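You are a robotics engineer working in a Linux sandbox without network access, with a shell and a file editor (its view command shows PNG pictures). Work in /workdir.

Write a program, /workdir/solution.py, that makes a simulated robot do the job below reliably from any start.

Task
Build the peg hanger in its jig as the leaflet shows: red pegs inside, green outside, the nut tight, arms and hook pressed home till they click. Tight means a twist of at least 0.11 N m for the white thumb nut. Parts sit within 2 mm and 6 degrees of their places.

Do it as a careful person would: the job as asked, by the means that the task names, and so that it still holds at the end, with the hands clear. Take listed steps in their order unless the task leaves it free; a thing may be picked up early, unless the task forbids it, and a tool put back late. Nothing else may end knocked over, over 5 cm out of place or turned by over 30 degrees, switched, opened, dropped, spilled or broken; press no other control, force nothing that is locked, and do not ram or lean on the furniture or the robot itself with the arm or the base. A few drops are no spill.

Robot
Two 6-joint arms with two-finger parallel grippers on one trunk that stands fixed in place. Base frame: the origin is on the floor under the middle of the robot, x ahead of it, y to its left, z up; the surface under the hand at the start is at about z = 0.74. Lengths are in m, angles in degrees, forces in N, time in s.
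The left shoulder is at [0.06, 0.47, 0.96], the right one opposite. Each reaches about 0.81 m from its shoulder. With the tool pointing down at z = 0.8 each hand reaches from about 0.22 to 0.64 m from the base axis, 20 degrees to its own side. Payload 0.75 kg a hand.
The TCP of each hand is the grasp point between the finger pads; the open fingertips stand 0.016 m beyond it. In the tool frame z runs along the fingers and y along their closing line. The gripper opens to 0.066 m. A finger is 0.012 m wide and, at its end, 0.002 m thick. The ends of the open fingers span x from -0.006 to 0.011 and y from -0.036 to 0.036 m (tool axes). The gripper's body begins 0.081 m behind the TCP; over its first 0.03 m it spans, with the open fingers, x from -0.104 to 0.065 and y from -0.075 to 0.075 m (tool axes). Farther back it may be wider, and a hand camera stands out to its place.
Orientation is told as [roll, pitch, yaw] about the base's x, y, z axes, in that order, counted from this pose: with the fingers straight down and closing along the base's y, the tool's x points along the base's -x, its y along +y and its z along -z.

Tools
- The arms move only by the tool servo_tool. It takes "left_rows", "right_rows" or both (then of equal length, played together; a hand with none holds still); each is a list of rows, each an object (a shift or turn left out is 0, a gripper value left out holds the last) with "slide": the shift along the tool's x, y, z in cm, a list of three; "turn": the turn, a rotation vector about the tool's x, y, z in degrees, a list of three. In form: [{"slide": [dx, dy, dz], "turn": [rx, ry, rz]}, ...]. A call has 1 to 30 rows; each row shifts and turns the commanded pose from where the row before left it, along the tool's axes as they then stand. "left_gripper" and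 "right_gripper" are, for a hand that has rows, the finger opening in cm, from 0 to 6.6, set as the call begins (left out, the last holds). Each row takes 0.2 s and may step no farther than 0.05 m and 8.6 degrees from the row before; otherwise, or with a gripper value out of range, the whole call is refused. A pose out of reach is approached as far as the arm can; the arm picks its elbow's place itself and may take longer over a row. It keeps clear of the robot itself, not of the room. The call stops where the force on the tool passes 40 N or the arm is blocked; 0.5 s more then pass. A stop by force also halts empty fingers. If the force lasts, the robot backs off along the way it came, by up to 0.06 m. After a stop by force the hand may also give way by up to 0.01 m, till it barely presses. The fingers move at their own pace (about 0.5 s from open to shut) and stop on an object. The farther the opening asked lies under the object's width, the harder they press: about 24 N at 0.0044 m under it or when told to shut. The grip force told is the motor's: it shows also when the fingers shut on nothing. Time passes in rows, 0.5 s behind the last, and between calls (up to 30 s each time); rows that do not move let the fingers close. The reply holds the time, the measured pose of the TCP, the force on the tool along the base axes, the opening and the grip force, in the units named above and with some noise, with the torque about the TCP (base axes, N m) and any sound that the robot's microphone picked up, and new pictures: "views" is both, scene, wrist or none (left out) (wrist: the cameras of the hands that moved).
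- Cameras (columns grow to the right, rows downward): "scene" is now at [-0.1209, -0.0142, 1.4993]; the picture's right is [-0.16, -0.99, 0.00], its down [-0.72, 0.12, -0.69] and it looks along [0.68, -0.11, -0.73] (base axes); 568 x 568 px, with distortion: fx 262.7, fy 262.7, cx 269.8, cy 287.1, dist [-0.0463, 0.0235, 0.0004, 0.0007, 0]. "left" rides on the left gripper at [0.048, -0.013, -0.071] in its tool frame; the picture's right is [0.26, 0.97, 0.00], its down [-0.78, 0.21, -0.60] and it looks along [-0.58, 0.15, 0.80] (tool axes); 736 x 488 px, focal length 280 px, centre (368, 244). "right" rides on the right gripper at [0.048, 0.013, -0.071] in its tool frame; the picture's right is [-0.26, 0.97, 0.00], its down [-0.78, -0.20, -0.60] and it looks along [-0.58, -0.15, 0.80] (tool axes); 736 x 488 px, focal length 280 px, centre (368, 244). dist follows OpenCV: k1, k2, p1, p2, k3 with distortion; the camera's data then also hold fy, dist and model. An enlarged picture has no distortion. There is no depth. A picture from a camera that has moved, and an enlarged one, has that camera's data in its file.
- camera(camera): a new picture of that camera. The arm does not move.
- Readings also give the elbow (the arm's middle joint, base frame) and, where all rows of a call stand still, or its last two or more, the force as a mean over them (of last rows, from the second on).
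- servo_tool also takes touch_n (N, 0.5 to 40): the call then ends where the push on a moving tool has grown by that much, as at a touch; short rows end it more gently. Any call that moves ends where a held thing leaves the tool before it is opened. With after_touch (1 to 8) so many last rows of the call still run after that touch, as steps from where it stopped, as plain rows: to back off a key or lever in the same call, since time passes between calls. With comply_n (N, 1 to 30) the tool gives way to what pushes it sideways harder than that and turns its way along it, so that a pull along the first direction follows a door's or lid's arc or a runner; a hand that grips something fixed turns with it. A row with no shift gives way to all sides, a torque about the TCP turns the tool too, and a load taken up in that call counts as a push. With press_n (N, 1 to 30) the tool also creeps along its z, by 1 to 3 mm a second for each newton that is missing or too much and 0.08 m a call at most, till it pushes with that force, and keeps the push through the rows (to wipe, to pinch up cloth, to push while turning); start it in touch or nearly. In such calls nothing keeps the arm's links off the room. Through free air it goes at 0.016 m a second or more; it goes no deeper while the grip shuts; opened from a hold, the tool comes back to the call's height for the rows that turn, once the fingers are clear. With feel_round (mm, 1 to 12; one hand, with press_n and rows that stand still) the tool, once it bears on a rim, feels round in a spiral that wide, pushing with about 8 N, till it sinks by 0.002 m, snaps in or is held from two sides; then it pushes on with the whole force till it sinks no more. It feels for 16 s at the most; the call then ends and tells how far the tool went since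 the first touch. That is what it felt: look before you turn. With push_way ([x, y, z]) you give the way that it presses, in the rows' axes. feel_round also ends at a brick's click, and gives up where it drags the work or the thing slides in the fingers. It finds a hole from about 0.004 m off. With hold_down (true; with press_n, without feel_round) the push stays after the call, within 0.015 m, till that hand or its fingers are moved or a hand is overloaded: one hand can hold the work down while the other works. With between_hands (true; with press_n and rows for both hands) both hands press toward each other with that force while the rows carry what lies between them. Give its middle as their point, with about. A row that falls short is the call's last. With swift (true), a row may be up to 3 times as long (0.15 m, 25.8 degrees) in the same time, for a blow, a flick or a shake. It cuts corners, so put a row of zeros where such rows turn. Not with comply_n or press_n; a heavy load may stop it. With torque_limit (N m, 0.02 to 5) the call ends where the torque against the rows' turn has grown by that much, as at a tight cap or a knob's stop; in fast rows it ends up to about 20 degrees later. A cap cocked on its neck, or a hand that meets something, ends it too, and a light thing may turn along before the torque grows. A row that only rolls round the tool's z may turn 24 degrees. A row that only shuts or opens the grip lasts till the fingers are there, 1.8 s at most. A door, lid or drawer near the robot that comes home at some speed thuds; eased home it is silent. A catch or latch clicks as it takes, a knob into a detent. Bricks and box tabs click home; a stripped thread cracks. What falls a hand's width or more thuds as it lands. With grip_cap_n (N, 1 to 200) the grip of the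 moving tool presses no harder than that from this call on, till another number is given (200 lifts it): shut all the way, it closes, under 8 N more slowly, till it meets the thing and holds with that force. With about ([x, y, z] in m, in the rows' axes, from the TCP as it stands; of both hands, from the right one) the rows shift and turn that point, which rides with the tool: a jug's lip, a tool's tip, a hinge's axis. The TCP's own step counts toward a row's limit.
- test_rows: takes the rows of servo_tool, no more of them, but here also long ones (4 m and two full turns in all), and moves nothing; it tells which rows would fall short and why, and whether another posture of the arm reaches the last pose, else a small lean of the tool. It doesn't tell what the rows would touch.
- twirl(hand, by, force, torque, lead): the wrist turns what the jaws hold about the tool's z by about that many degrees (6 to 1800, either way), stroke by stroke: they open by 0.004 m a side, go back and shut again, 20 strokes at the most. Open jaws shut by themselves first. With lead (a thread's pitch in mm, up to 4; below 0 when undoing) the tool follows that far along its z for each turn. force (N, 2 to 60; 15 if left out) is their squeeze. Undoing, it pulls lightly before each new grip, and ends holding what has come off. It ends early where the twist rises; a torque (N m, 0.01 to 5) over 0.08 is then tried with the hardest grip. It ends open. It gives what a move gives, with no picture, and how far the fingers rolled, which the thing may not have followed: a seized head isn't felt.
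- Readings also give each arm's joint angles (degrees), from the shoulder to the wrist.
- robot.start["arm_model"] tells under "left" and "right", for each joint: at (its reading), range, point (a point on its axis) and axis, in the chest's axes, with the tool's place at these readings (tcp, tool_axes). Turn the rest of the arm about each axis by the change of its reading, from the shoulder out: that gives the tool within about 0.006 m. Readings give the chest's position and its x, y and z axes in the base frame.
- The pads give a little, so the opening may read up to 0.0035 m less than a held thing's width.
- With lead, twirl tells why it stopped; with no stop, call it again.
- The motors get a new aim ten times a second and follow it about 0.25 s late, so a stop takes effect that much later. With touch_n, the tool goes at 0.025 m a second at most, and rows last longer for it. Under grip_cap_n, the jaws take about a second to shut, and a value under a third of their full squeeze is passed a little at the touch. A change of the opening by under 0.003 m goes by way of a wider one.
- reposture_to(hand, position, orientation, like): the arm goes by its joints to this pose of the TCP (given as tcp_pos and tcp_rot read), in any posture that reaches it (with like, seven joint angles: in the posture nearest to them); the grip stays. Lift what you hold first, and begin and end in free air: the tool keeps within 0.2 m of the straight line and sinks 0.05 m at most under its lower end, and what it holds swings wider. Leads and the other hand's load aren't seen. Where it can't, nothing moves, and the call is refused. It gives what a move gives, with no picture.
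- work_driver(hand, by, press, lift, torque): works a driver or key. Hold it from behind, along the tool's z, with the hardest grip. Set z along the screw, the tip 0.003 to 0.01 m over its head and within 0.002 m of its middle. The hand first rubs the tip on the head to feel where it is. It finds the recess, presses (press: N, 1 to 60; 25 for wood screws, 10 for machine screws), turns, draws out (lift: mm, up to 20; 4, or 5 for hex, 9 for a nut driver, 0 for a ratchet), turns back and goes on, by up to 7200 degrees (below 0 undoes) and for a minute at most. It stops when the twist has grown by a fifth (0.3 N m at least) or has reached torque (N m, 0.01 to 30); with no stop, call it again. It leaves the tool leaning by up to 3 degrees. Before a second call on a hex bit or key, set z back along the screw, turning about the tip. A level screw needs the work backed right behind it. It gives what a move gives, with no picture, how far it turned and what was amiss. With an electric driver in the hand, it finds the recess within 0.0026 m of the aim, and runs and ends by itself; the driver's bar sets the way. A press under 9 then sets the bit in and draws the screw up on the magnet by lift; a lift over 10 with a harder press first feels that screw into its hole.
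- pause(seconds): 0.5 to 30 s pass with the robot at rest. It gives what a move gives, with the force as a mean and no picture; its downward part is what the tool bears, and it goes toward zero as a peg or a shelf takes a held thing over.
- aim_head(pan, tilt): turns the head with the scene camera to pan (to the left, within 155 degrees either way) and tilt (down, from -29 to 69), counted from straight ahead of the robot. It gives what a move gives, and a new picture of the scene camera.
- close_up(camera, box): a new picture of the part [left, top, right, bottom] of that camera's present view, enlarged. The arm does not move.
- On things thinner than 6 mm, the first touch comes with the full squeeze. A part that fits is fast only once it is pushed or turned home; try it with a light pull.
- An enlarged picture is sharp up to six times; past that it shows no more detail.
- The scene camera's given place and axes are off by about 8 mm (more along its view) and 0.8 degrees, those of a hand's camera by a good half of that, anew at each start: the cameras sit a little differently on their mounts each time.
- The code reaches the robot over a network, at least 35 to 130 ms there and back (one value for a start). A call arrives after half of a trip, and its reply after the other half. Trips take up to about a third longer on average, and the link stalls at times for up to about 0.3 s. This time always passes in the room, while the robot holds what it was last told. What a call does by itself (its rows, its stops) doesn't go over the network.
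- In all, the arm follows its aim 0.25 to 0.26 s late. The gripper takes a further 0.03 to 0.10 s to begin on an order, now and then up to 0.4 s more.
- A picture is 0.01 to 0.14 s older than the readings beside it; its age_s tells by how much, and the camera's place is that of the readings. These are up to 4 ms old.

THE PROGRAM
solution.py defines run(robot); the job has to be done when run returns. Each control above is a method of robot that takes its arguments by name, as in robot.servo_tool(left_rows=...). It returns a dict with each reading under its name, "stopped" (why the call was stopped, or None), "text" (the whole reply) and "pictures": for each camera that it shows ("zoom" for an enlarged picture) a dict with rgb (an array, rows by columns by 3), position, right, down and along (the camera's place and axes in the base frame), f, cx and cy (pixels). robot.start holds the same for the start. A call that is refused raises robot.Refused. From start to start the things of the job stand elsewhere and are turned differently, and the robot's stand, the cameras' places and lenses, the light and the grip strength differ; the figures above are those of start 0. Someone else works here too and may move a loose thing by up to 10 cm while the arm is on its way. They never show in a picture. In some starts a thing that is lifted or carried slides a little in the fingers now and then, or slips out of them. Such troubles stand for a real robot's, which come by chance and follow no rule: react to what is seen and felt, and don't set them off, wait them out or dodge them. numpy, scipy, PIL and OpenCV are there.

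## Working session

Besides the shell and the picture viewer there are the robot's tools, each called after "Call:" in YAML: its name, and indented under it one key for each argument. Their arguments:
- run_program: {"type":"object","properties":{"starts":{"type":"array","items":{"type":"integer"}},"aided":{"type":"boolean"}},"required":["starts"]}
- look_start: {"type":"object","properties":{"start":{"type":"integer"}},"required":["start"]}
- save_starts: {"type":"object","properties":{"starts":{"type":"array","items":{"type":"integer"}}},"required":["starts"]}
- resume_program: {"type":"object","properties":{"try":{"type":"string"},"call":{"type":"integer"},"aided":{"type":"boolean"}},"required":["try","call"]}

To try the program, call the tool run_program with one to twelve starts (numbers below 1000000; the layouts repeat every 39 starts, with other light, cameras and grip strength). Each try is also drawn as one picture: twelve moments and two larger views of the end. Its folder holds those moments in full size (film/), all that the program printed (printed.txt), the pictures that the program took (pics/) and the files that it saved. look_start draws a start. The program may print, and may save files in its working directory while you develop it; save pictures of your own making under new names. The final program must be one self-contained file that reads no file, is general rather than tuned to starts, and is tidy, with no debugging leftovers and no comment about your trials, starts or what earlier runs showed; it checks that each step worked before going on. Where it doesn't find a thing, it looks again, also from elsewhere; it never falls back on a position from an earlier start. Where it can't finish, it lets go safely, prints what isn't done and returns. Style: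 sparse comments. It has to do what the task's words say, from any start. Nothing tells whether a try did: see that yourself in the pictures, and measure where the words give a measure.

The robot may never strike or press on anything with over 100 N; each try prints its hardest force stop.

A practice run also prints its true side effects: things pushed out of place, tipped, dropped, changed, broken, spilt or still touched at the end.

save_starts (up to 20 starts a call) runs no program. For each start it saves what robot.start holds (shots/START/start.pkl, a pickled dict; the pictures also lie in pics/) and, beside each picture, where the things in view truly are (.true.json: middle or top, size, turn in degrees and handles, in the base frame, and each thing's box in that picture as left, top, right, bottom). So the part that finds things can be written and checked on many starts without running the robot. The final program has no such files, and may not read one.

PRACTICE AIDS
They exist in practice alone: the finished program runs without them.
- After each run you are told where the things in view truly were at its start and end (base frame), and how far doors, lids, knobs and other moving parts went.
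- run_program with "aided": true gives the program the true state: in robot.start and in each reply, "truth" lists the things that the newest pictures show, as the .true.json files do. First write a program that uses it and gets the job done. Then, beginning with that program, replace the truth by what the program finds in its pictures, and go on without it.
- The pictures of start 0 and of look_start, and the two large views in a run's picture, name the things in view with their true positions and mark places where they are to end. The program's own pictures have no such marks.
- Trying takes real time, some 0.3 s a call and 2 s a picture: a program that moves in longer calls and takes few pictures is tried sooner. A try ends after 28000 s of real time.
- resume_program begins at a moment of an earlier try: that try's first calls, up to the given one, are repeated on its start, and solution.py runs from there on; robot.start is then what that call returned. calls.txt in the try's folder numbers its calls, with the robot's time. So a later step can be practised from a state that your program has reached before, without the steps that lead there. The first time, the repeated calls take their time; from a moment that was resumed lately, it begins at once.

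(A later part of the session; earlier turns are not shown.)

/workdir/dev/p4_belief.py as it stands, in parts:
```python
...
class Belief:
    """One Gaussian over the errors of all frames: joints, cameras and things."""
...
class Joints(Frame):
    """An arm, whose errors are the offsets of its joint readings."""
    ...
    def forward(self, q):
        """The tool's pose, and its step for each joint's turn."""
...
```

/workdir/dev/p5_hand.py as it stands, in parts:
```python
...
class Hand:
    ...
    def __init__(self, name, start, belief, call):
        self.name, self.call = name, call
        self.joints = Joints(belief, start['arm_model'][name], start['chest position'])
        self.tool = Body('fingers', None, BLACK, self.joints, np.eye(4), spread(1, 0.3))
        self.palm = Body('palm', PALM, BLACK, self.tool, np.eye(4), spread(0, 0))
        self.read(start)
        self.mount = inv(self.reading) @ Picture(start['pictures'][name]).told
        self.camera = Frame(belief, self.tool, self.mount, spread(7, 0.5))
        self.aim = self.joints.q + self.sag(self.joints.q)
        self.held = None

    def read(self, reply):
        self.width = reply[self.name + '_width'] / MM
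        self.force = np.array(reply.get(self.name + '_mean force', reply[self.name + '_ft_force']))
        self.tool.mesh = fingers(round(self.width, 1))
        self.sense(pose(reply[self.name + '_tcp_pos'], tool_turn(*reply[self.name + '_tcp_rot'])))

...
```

```bash
cd /workdir; for s in 0 7; do echo == $s; grep -E 'REL|PLAN|!!|push|Trace|Error' runs/007_start$s/trace.txt | sed 's/  */ /g' | cut -c1-150 | head -90; done | grep -v 'settled' | head -130
```

```text
== 0
 68 PLAN arm 1.2 right pick lean 16 yaw 1 goal [ 573.4 -148.7 830.1] yaw 0 lean 22
 83 REL hover [ 2.2 -5.3 29.5] mm [-0.1 0. -0.4] deg
 87 REL low [ 0.5 -0.3 15.3] mm [ 1.2 0.3 -0.7] deg
 88 right push at [ 601.5 -149. 858.8] err [ 4.5 -1.2 12.6] mm [ 0.9 -1. -0.3] deg w 11.9 F [1.9 1.5 4.3] 
 88 REL push 0 [ 4.8 -0.8 12.2] mm [ 0.9 -1. -0.3] deg
 90 REL pushed [ 4.6 -0.9 11.7] mm [ 0.1 -0.6 -1. ] deg
 91 right push at [ 601.2 -149.8 854.1] err [ 5. -2.5 7.7] mm [ 1.1 -0.7 -0.7] deg w 11.9 F [ 8.7 5. 12. ] 
 91 REL push 6 [ 5.2 -2. 7.5] mm [ 1. -0.7 -0.7] deg
 92 right push at [ 599.4 -150.3 853.4] err [ 3.2 -3. 7.1] mm [ 1.6 0.2 -1. ] deg w 11.9 F [ 2.9 0.2 15.8] 
 92 REL push 12 [ 3.1 -2.2 7.2] mm [ 1.6 0.2 -1. ] deg
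 93 !! servo_tool ['heard: snap'] None
 93 right push at [ 594.6 -149.4 842.8] err [-1.6 -2.1 -3.5] mm [ 2.4 2.3 -1.8] deg w 12.2 F [ 7.6 2.5 18.1] 
 93 REL push 20 [-2.2 -0.8 -2.6] mm [ 2.4 2.3 -1.8] deg
 94 right push at [ 591.3 -150.1 837.4] err [-4.9 -2.8 -8.9] mm [ 2.9 3.8 -2.4] deg w 11.9 F [ 9.2 2.1 22.7] 
 94 REL push 28 [-5.8 -1. -7.3] mm [ 2.9 3.7 -2.4] deg
 96 REL pushed [-5.9 -1. -7.3] mm [ 2.9 3.8 -2.4] deg
 97 right push at [ 590.5 -150.4 838.2] err [-0.6 -0.3 0.7] mm [-0. 0. 0.1] deg w 11.9 F [-3.9 -1.9 -1.3] 
 97 REL eased [-6.5 -1.3 -6.6] mm [ 2.9 3.9 -2.3] deg
 101 REL released [-1.1 -0.1 -1.3] mm [ 0.7 -3.1 -1. ] deg
 119 PLAN arm 1.8 right pick lean 20 yaw 60 goal [ 552.9 -127.9 830.8] yaw 90 lean 26
 132 REL hover [ 5.6 -2.6 31.9] mm [ 0.8 -1.6 0.7] deg
 139 REL low [-0.5 -0.8 15.4] mm [-0.4 0.9 0.5] deg
 142 right push at [ 556.7 -103.2 859.6] err [ 3.8 2.7 11.8] mm [ 0.7 -0.5 0. ] deg w 11.9 F [3.6 1.6 5.8] 
 142 REL push 0 [ 3.9 2.9 11.5] mm [ 0.7 -0.5 0. ] deg
 144 REL pushed [ 3.7 2.2 11.8] mm [-0. -1. 0.1] deg
 145 right push at [ 555.4 -103.3 855.6] err [2.3 2.5 7.9] mm [-0.4 -1.6 0.6] deg w 11.9 F [ 0.8 2.5 12.2] 
 145 REL push 6 [2.9 2.4 8. ] mm [-0.4 -1.6 0.6] deg
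 146 !! servo_tool ['heard: snap'] None
 146 right push at [ 551.2 -106.6 844.4] err [-1.8 -0.8 -3.3] mm [-3.1 -1.5 1.6] deg w 11.9 F [ 0.7 4.8 13.6] 
 146 REL push 12 [-0.8 -1.6 -2.1] mm [-3. -1.5 1.6] deg
 147 right push at [ 550.9 -106.7 843.9] err [-2.2 -1. -3.9] mm [-4.9 -3. 2.8] deg w 12.2 F [-2.7 5.2 20.3] 
 147 REL push 20 [-0.3 -2.2 -1.9] mm [-4.9 -3.1 2.8] deg
 148 right push at [ 549.9 -108.6 839. ] err [-3.1 -2.8 -8.8] mm [-7.4 -4.4 4.2] deg w 11.9 F [ 1.2 10. 30.5] 
 148 REL push 28 [-0.3 -4.6 -5.8] mm [-7.4 -4.5 4.2] deg
 150 REL pushed [-0.4 -4.1 -5.4] mm [-8.2 -4.9 2.4] deg
 151 right push at [ 549.6 -107.2 840.1] err [-0.7 1. 0.6] mm [0.1 0.3 0.1] deg w 11.9 F [-2.5 -1.1 -0.8] 
 151 REL eased [-1.2 -3.1 -4.9] mm [-8. -4.6 2.5] deg
 155 REL released [-0.4 -0.5 -0.1] mm [-0.3 -2.7 2.5] deg
 175 PLAN arm 0.1 right pick lean 8 yaw -60 goal [ 551.9 -167.9 831.4] yaw -90 lean 2
 187 REL hover [ 2.7 -1.3 31.7] mm [ 1.1 -1.5 -2. ] deg
 197 REL low [ 1.1 0. 16.3] mm [ 0.1 -0.2 -0.4] deg
 200 right push at [ 555.4 -191. 858.2] err [ 3.5 2.8 11.6] mm [ 1. -1.1 -0.2] deg w 11.9 F [-2.3 -1.5 3.6] 
 200 REL push 0 [ 3.9 3.1 12.1] mm [ 1. -1.1 -0.2] deg
 202 REL pushed [ 4.3 2.8 11.9] mm [ 1. -0.8 -0.6] deg
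 203 right push at [ 555.7 -192.9 854.1] err [3.8 1. 7.5] mm [ 0.9 -0.9 -0.5] deg w 11.9 F [ 1.9 1.1 14.6] 
 203 REL push 6 [4.3 1.2 7.9] mm [ 0.9 -0.9 -0.5] deg
 204 right push at [ 555.5 -193.2 854.1] err [3.6 0.7 7.4] mm [ 0.8 -0.9 -0.4] deg w 11.9 F [-2. -0.6 18. ] 
 204 REL push 12 [4.1 0.9 7.7] mm [ 0.8 -0.9 -0.4] deg
 205 right push at [ 555.1 -193.7 854.1] err [3.2 0.2 7.4] mm [ 0.8 -1. -0.4] deg w 11.9 F [ 2.1 1.8 26.6] 
 205 REL push 20 [3.7 0.3 7.8] mm [ 0.8 -1. -0.4] deg
 206 !! servo_tool ['heard: snap'] None
 206 right push at [ 549.5 -196.9 826.7] err [ -2.3 -3. -19.9] mm [-1.3 1. 0. ] deg w 8.3 F [ 4.7 3.7 19.1] 
 206 REL push 28 [ -2.6 -3.3 -20.5] mm [-1.3 1. 0. ] deg
 208 REL pushed [ -1.2 -2.4 -20.7] mm [-1.4 1.3 0.4] deg
 209 right push at [ 550.9 -195.2 827.5] err [0.1 1. 0.4] mm [ 0.2 -0.1 -0.1] deg w 8.3 F [-2.7 -0.9 -0.8] 
 209 REL eased [ -1. -1.4 -20.2] mm [-1.2 1.2 0.4] deg
 213 REL released [ 0. -0.7 -20. ] mm [-0.8 1. 0.4] deg
 233 PLAN arm 0.0 right pick lean 4 yaw 0 goal [ 531.2 -147.2 831.8] yaw -180 lean 2
 247 REL hover [ 3.1 0.1 31.3] mm [-0.3 -0. -0.5] deg
 256 REL low [ 0.7 0. 15.6] mm [ 0.4 -0.2 0. ] deg
 261 right push at [ 506.2 -145.8 858.1] err [ 2.6 1.2 11.6] mm [ 1.1 -1.1 -0.2] deg w 11.9 F [-2.9 -1.6 3.8] 
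 261 REL push 0 [ 2.9 1.4 12.1] mm [ 1.1 -1.1 -0.2] deg
 263 REL pushed [ 3.3 1.3 12. ] mm [ 0.6 -1.1 -0.2] deg
 264 right push at [ 505.3 -146.1 853.5] err [1.8 1. 7. ] mm [ 0.8 -0.8 -0.1] deg w 11.9 F [ 0.5 1.1 12.7] 
 264 REL push 6 [2. 1.2 7.4] mm [ 0.8 -0.8 -0.1] deg
 265 right push at [ 505.3 -146.4 853.3] err [1.7 0.7 6.8] mm [ 0.6 -0.6 -0.1] deg w 11.9 F [-4.3 -1.5 18.6] 
 265 REL push 12 [1.9 0.8 7.1] mm [ 0.6 -0.6 -0.1] deg
 266 right push at [ 505.2 -146.6 852.6] err [1.6 0.6 6.2] mm [ 0.5 -0.7 -0.1] deg w 11.9 F [-1.2 0.3 25.3] 
 266 REL push 20 [1.8 0.7 6.5] mm [ 0.5 -0.7 -0.1] deg
 267 !! servo_tool ['heard: snap'] None
 267 right push at [ 501.7 -148.3 836.6] err [-1.9 -1.1 -9.9] mm [-0.7 0.5 0.4] deg w 10.4 F [-1.7 0.6 20.9] 
 267 REL push 28 [ -2. -1.1 -10.1] mm [-0.7 0.5 0.4] deg
 269 REL pushed [-1.7 -0.6 -9.6] mm [-0.8 0.6 -0.1] deg
 270 right push at [ 501.5 -146.9 837.8] err [-0.4 0.7 0.4] mm [ 0.2 -0.1 0.1] deg w 10.4 F [2.1 2.1 1.5] 
 270 REL eased [-2.1 0.2 -9.1] mm [-0.6 0.5 -0. ] deg
 274 REL released [-2.3 0.3 -5.9] mm [ 0.1 1.4 -0.1] deg
== 7
 75 PLAN arm 1.2 right pick lean 16 yaw -0 goal [ 571.7 -150.2 829.8] yaw -0 lean 22
 88 REL hover [ 3.1 -8.1 29.5] mm [ 0.1 0.5 -0.1] deg
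 93 REL low [-0.5 0.5 14.4] mm [ 0.8 -0.2 -0.1] deg
 99 right push at [ 597.2 -148.2 858.5] err [ 2.2 1.9 11.8] mm [ 0.7 -1. 0.5] deg w 11.8 F [-0.1 0.2 3.1] 
 99 REL push 0 [ 2.5 1.9 11.4] mm [ 0.7 -1. 0.5] deg
 101 REL pushed [ 1.9 2. 11.3] mm [ 0.7 -1.1 0.3] deg
 102 !! servo_tool ['heard: snap'] None
 102 right push at [ 595.1 -150.8 846.3] err [ 0.1 -0.8 -0.3] mm [ 0.4 0.2 -0.3] deg w 11.8 F [1.2 0.4 9.5] 
 102 REL push 6 [ 0. -0.6 -0.2] mm [ 0.4 0.2 -0.3] deg
 103 right push at [ 595.2 -151.1 846.2] err [ 0.1 -1.1 -0.4] mm [ 1.3 0.6 -0.7] deg w 11.9 F [ 7.6 3.5 15.3] 
 103 REL push 12 [-0. -0.5 -0.2] mm [ 1.3 0.6 -0.7] deg
 104 right push at [ 594.9 -151.5 846.1] err [-0.1 -1.5 -0.5] mm [ 2.6 1.5 -1.6] deg w 12.0 F [14.3 6.4 22. ] 
 104 REL push 20 [-0.5 -0.2 0.1] mm [ 2.6 1.5 -1.6] deg
 105 right push at [ 595.1 -151.9 845.7] err [ 0. -2. -1.] mm [ 3.7 2.1 -1.9] deg w 12.0 F [20.4 8.4 29.5] 
 105 REL push 28 [-0.5 -0.2 -0.1] mm [ 3.7 2.1 -2. ] deg
 107 REL pushed [-0.1 -0.1 -0.1] mm [ 2.4 0.1 -0.1] deg
 108 right push at [ 594.9 -151.9 847.1] err [-0.2 -0.6 0.9] mm [0.2 0. 0.1] deg w 12.0 F [-2.7 -1.8 1.1] 
 108 REL eased [-0.3 -0.6 0.9] mm [ 2.7 0.1 -0. ] deg
 112 REL released [-0.5 -0.1 0.3] mm [-1.5 -0.1 -0.6] deg
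 130 PLAN arm 1.7 right pick lean 20 yaw -0 goal [ 552.4 -130.1 830.4] yaw 90 lean 26
 147 REL hover [ 1.7 -1.6 31. ] mm [ 0.7 -0.1 0.8] deg
 155 REL low [-0.1 -1.7 16.8] mm [-0.4 -0.4 0. ] deg
 163 right push at [ 554.5 -106.7 859.3] err [ 1.6 1.7 11.1] mm [ 0.5 -0.6 -0.3] deg w 11.8 F [-4.2 -2.6 4.4] 
 163 REL push 0 [ 1.7 1.8 11. ] mm [ 0.5 -0.6 -0.3] deg
 165 REL pushed [ 0.9 0.5 10.8] mm [ 0.5 -1. -0.3] deg
 166 !! servo_tool ['heard: snap'] None
 166 right push at [ 552.1 -107.6 848.4] err [-1. 0.7 0.3] mm [-0.9 -0.7 0.6] deg w 11.8 F [-5.4 -0.6 9.1] 
 166 REL push 6 [-0.6 0.4 0.6] mm [-0.9 -0.7 0.6] deg
 167 right push at [ 551.9 -107.5 848.2] err [-1.3 0.8 0.1] mm [-2.3 -1.8 1.4] deg w 11.9 F [ 0.2 5. 15.1] 
 167 REL push 12 [-0.2 0.2 1. ] mm [-2.2 -1.8 1.4] deg
 168 right push at [ 551.4 -107.3 847.7] err [-1.8 1. -0.4] mm [-4.3 -3.5 2.5] deg w 12.0 F [ 7. 10.5 26.2] 
 168 REL push 20 [ 0.1 -0.1 1.3] mm [-4.2 -3.5 2.5] deg
 169 right push at [ 549.8 -110.6 840. ] err [-3.4 -2.3 -8.1] mm [-7.7 -4.7 3.9] deg w 11.9 F [ 1.7 10.2 26.8] 
 169 REL push 28 [-0.6 -4.2 -5. ] mm [-7.6 -4.8 3.9] deg
 171 REL pushed [-0.6 -4.2 -5.2] mm [-7.5 -4.7 3.8] deg
 172 right push at [ 549.8 -109.3 840.7] err [0.1 1.4 0.6] mm [ 0.1 0.2 -0.3] deg w 11.8 F [-8.9 -4. -1.8] 
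 172 REL eased [-0.6 -2.8 -4.6] mm [-7.4 -4.5 3.5] deg
 176 REL released [ 1.1 -2.1 -1.2] mm [-0.8 -4. 1.1] deg
 194 PLAN arm 0.1 right pick lean 8 yaw 0 goal [ 552. -170. 832.] yaw -90 lean 2
 209 REL hover [ 0.4 -5. 34.5] mm [ 0.9 -0.2 -1.4] deg
 216 REL low [ 1.1 1. 15.1] mm [-0.4 -0.4 0.2] deg
 220 right push at [ 554.4 -192.9 857.8] err [ 2.3 3.5 11.4] mm [ 0.5 -1. -0.2] deg w 11.8 F [1.4 0.7 3.7] 
 220 REL push 0 [ 2.6 3.6 11.6] mm [ 0.5 -1. -0.2] deg
 222 REL pushed [ 3.3 3.6 11.5] mm [ 0.3 -0.8 -0.2] deg
 223 right push at [ 554.6 -194.6 853.8] err [2.4 1.7 7.3] mm [ 0.4 -0.7 -0.4] deg w 11.8 F [ 2.9 1.4 13.1] 
 223 REL push 6 [2.8 1.8 7.5] mm [ 0.4 -0.7 -0.4] deg
 224 right push at [ 554.3 -194.9 853.6] err [2.1 1.4 7.1] mm [ 0.3 -0.7 -0.2] deg w 11.8 F [ 0.4 1. 17.6] 
 224 REL push 12 [2.4 1.4 7.2] mm [ 0.3 -0.7 -0.2] deg
 225 right push at [ 553.5 -195. 852.7] err [1.3 1.3 6.1] mm [-0. -0.6 0.2] deg w 11.8 F [ 2.5 1.5 25.8] 
 225 REL push 20 [1.4 1.3 6.1] mm [-0. -0.6 0.2] deg
 226 !! servo_tool ['heard: snap'] None
 226 right push at [ 550.6 -199.4 833.3] err [ -1.5 -3.2 -13.2] mm [-1.3 0.6 0.1] deg w 9.2 F [ 7.8 4.9 20.9] 
```

```bash
cd /workdir/dev; cat plot.py; cat > an6.py <<'E'
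import pickle,sys,numpy as np,cv2,glob
DEG=np.pi/180
rows=[]
for run in sys.argv[1:]:
  for d in glob.glob('/workdir/runs/%s_start*'%run):
    LOG=pickle.load(open(d+'/log.pkl','rb'))[0]
    for i,e in enumerate(LOG):
        if 'hand' in e:
            h=e['hand']; F=np.array(e['reply'][h+'_ft_force'])
            if F[2]<3.0: rows.append(np.r_[(e['aim']-e['sag']-e['q0'])/DEG,(e['q']-e['q0'])/DEG,len(e['kw'][h+'_rows']),h=='right'])
R=np.array(rows); print(len(R))
im=np.full((660,990,3),255,np.uint8)
for j in range(6):
    ox,oy=165+330*(j%3),165+330*(j//3); s=50
    for k in range(-3,4):
        cv2.line(im,(ox+k*s,oy-150),(ox+k*s,oy+150),(220,220,220) if k else (0,0,0)); cv2.line(im,(ox-150,oy+k*s),(ox+150,oy+k*s),(220,220,220) if k else (0,0,0))
    cv2.line(im,(ox-150,oy+150),(ox+150,oy-150),(200,200,200))
    for r in R:
        x,y=r[j],r[6+j]
        if abs(x)<3.2 and abs(y)<3.2: cv2.circle(im,(int(ox+x*s),int(oy-y*s)),2,(255,0,0) if r[12]==1 else (0,0,255),-1)
    cv2.putText(im,'j%d'%(j+1),(ox-150,oy-135),0,0.6,(0,0,0))
cv2.imwrite('/workdir/tmp/a.png',im)
E
python3 an6.py 007
```

```text
import cv2, numpy as np
def plot(series, title='', w=270, h=220, grid=0.5, xs=None):
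    im=np.full((h,w,3),255,np.uint8); lo=min(np.min(s) for s in series); hi=max(np.max(s) for s in series)+1e-9
    Y=lambda v:int(h-8-(v-lo)/(hi-lo)*(h-26))
    for g in np.arange(np.ceil(lo/grid)*grid,hi,grid): cv2.line(im,(0,Y(g)),(w,Y(g)),(215,215,215)); cv2.putText(im,'%g'%round(g,4),(0,Y(g)),0,0.3,(90,90,90))
    for s,c in zip(series,((0,0,0),(255,0,0),(0,0,255),(0,160,0),(200,0,200),(0,160,200))):
        P=np.array([(22+i*(w-28)//max(1,len(s)-1),Y(v)) for i,v in enumerate(s)],np.int32); cv2.polylines(im,[P],False,c,1,cv2.LINE_AA)
        for p in P: cv2.circle(im,tuple(map(int,p)),2,c,-1)
    cv2.putText(im,title,(30,12),0,0.4,(0,0,0)); return im
def sheet(ims,cols,name='a'):
    ims=ims+[ims[0]*0]*(-len(ims)%cols); cv2.imwrite('/workdir/tmp/%s.png'%name,np.vstack([np.hstack(ims[i:i+cols]) for i in range(0,len(ims),cols)]))
329
```

View /workdir/tmp/a.png

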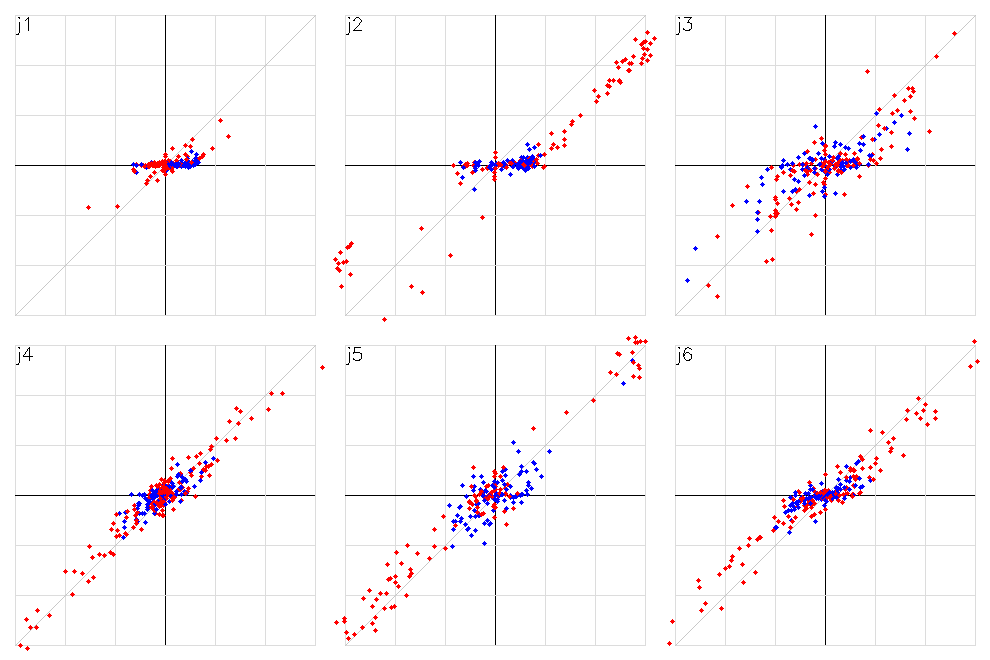

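```bash
cd /workdir/dev; cat > an7.py <<'E'
import pickle,sys,numpy as np,glob
DEG=np.pi/180; np.set_printoptions(precision=2,suppress=True,linewidth=200)
LOG=pickle.load(open(sys.argv[1]+'/log.pkl','rb'))[0]
last=None;h='right'
for i,e in enumerate(LOG[int(sys.argv[2]):int(sys.argv[3])],int(sys.argv[2])+1):
    r=e['reply']
    if h+'_joint angles' in r:
        q=np.delete(r[h+'_joint angles'],2)
        if e.get('hand')==h:
            print(i,'t%.1f'%r['time'],'rows',len(e['kw'][h+'_rows']),'aim-sag',(e['aim']-e['sag'])/DEG,'q',e['q']/DEG,'lag',(e['aim']-e['sag']-e['q'])/DEG,'F',r[h+'_ft_force'],r[h+'_ft_torque'])
        else: print(i,'t%.1f'%r['time'],e['name'],q)
E
python3 an7.py ../runs/007_start7 143 166 | sed 's/  */ /g'; python3 - <<'E'
import pickle
LOG=pickle.load(open('/workdir/runs/007_start7/log.pkl','rb'))[0]
print(LOG[165]['reply']['text']); print(LOG[164]['reply'].keys())
E
```

```text
144 t214.2 rows 25 aim-sag [ 28.75 50.51 50.77 24.79 67.45 -69.76] q [ 28.48 49.72 49.93 24.94 67.83 -68.93] lag [ 0.28 0.79 0.84 -0.14 -0.38 -0.82] F [-0.6, -0.7, 1.1] [-0.07, 0.06, 0.01]
145 t219.2 servo_tool [ 28.5 49.7 50.2 25. 67.7 -69. ]
148 t221.4 rows 5 aim-sag [ 29.09 50.93 52.26 24.47 65.38 -68.2 ] q [ 28.52 49.92 52.05 24.81 65.33 -68.5 ] lag [ 0.57 1.01 0.21 -0.34 0.05 0.3 ] F [1.0, 0.3, 1.7] [-0.02, 0.05, 0.08]
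149 t222.2 rows 1 aim-sag [ 29.15 50.83 53.03 25.13 64.93 -69.24] q [ 28.73 50.11 52.55 24.96 65.01 -68.82] lag [ 0.41 0.71 0.48 0.17 -0.09 -0.42] F [-0.6, -1.0, 1.3] [-0.05, 0.02, -0.04]
150 t223.1 rows 1 aim-sag [ 29.19 50.83 52.71 25.12 65.05 -69.49] q [ 28.75 50.23 52.61 25.13 64.89 -69.13] lag [ 0.44 0.6 0.09 -0.01 0.16 -0.37] F [1.2, 0.4, 0.4] [-0.04, 0.1, -0.04]
151 t223.8 rows 1 aim-sag [ 29.21 50.8 52.09 24.92 65.43 -69.32] q [ 28.82 50.16 52.77 25.12 64.73 -69.17] lag [ 0.39 0.64 -0.68 -0.2 0.7 -0.15] F [-1.3, -1.0, 1.3] [0.02, 0.09, -0.02]
152 t224.6 rows 1 aim-sag [ 29.22 50.79 51.42 24.59 65.82 -69.01] q [ 28.86 50.23 51.67 24.91 65.61 -69.2 ] lag [ 0.36 0.55 -0.25 -0.32 0.22 0.18] F [-8.3, -4.7, 0.8] [0.05, -0.01, 0.05]
153 t225.7 rows 1 aim-sag [ 29.22 50.8 51.71 24.33 65.67 -68.58] q [ 28.85 50.38 51.54 24.42 65.85 -68.58] lag [ 0.37 0.42 0.17 -0.1 -0.18 0. ] F [-5.4, -3.1, 0.4] [0.03, 0.05, 0.04]
156 t227.0 rows 1 aim-sag [ 29.22 50.85 52.14 24.84 65.11 -68.84] q [ 28.9 50.41 51.66 24.75 65.06 -68.54] lag [ 0.32 0.44 0.48 0.08 0.05 -0.3 ] F [2.8, 1.3, 1.3] [-0.1, 0.09, -0.02]
157 t227.8 rows 1 aim-sag [ 29.17 50.87 52.38 24.76 65.37 -68.95] q [ 28.89 50.39 51.96 24.78 65.04 -68.66] lag [ 0.28 0.48 0.42 -0.03 0.33 -0.29] F [0.9, 1.0, 1.4] [0.03, 0.0, -0.08]
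158 t228.6 rows 1 aim-sag [ 29.12 50.87 52.36 24.67 65.59 -68.98] q [ 28.87 50.34 52.3 24.84 65.05 -68.73] lag [ 0.25 0.53 0.06 -0.17 0.54 -0.25] F [3.4, 1.7, 1.7] [-0.01, 0.04, -0.06]
159 t229.3 rows 1 aim-sag [ 29.07 50.87 52.1 24.6 65.73 -69.02] q [ 28.88 50.38 52.23 24.79 65.25 -68.78] lag [ 0.2 0.49 -0.13 -0.2 0.48 -0.24] F [-1.0, -0.3, 1.2] [0.03, -0.02, -0.06]
160 t230.2 rows 1 aim-sag [ 29.03 50.87 51.82 24.55 65.77 -68.98] q [ 28.88 50.37 52.02 24.79 65.82 -68.78] lag [ 0.15 0.5 -0.19 -0.24 -0.05 -0.2 ] F [-9.1, -3.5, -0.1] [0.06, -0.02, -0.03]
161 t231.0 rows 1 aim-sag [ 28.98 50.88 51.8 24.51 65.34 -68.97] q [ 28.84 50.44 51.86 24.77 65.02 -69.3 ] lag [ 0.14 0.44 -0.06 -0.26 0.33 0.34] F [1.7, 1.3, 2.0] [-0.07, 0.05, -0.01]
162 t231.8 rows 1 aim-sag [ 28.94 50.89 51.8 24.54 65.66 -68.4 ] q [ 28.86 50.46 52.28 24.78 65.03 -69.02] lag [ 0.08 0.43 -0.48 -0.24 0.63 0.62] F [-2.3, -1.2, -0.8] [0.06, -0.06, 0.04]
163 t233.4 rows 5 aim-sag [ 28.71 51.61 52.6 25.43 63.94 -69.85] q [ 28.75 50.83 52.05 25.42 64.38 -69.34] lag [-0.04 0.78 0.54 0.01 -0.44 -0.51] F [-3.7, -2.0, 4.9] [-0.17, 0.18, -0.1]
166 t236.3 rows 9 aim-sag [ 28.6 53.56 52.64 22.95 65. -69.76] q [ 29.03 51.92 51.74 24.46 64.67 -69.81] lag [-0.42 1.64 0.9 -1.51 0.33 0.05] F [-5.6, -1.2, 8.8] [0.21, -0.12, -0.16]
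time: 236.3
left_tcp_pos: [0.4123, 0.0254, 0.931]
left_tcp_rot: [2.5, -29.9, -62.9]
left_ft_force: [-1.3, 2.0, 0.5]
left_mean force: [-1.0, 1.41, 0.4]
left_ft_torque: [0.01, 0.03, -0.04]
left_width: 0.0659
left_finger_force: 0.1
left_joint angles: [50.3, 26.0, 0.0, 83.4, 5.8, 41.0, -15.4]
left_elbow: [0.178, 0.328, 1.204]
right_tcp_pos: [0.5557, -0.1092, 0.8477]
right_tcp_rot: [-1.0, -25.8, 90.7]
right_ft_force: [-5.6, -1.2, 8.8]
right_mean force: [-5.4, -0.59, 9.11]
right_ft_torque: [0.21, -0.12, -0.16]
right_width: 0.0118
right_finger_force: 33.6
right_joint angles: [29.1, 51.8, 0.0, 51.9, 24.5, 64.6, -69.9]
right_elbow: [0.2981, -0.3381, 1.0989]
right joints allow a turn about the tool's z of: [240.0, -100.0]
chest position: [-0.0003, 0.0002, 0.9602]
chest axes: [[1.0, 0.0, 0.0002], [0.0, 1.0, -0.0001], [-0.0002, 0.0001, 1.0]]
head pan, tilt: [-7.6, 54.9]
heard: snap
dict_keys(['stopped', 'text', '4.78 times; it has an f, cx and cy of its own', 'pictures'])
```

```bash
cd /workdir/dev; cat > an8.py <<'E'
import pickle,sys,glob,os
os.chdir('/workdir/tmp')
for f in sorted(glob.glob('/workdir/dev/p[1-5]_*.py')): exec(open(f).read())
np.set_printoptions(precision=2,suppress=True,linewidth=200)
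rows=[]
for run in sys.argv[1:]:
  for d in glob.glob('/workdir/runs/%s_start*'%run):
    LOG,_,start=pickle.load(open(d+'/log.pkl','rb'))
    Js={h:Joints(Belief(),start['arm_model'][h],start['chest position']) for h in ('left','right')}
    for i,e in enumerate(LOG):
        if 'hand' in e:
            h=e['hand']; r=e['reply']; W=np.r_[r.get(h+'_mean force',r[h+'_ft_force']),r[h+'_ft_torque']]
            J=Js[h].forward(e['q'])[1]
            rows.append(np.r_[(e['aim']-e['sag']-e['q'])/DEG,-J.T@W,W[2]])
R=np.array(rows)
im=np.full((660,990,3),255,np.uint8)
for j in range(6):
    ox,oy=165+330*(j%3),165+330*(j//3); sx=150/abs(R[:,j]).max(); sy=150/abs(R[:,6+j]).max()
    cv2.line(im,(ox,oy-150),(ox,oy+150),(0,0,0)); cv2.line(im,(ox-150,oy),(ox+150,oy),(0,0,0))
    for r in R: cv2.circle(im,(int(ox+r[j]*sx),int(oy-r[6+j]*sy)),2,(255,0,0) if r[12]<7 else (0,0,255),-1)
    k=R[:,12]>7
    K=(R[k,j]@R[k,6+j])/(R[k,j]@R[k,j])/DEG
    cv2.putText(im,'j%d x%.1f y%.2f K%.0f'%(j+1,150/sx,150/sy,K),(ox-150,oy-135),0,0.5,(0,0,0))
cv2.imwrite('/workdir/tmp/a.png',im)
E
python3 an8.py 007
```

```text
(no output)
```

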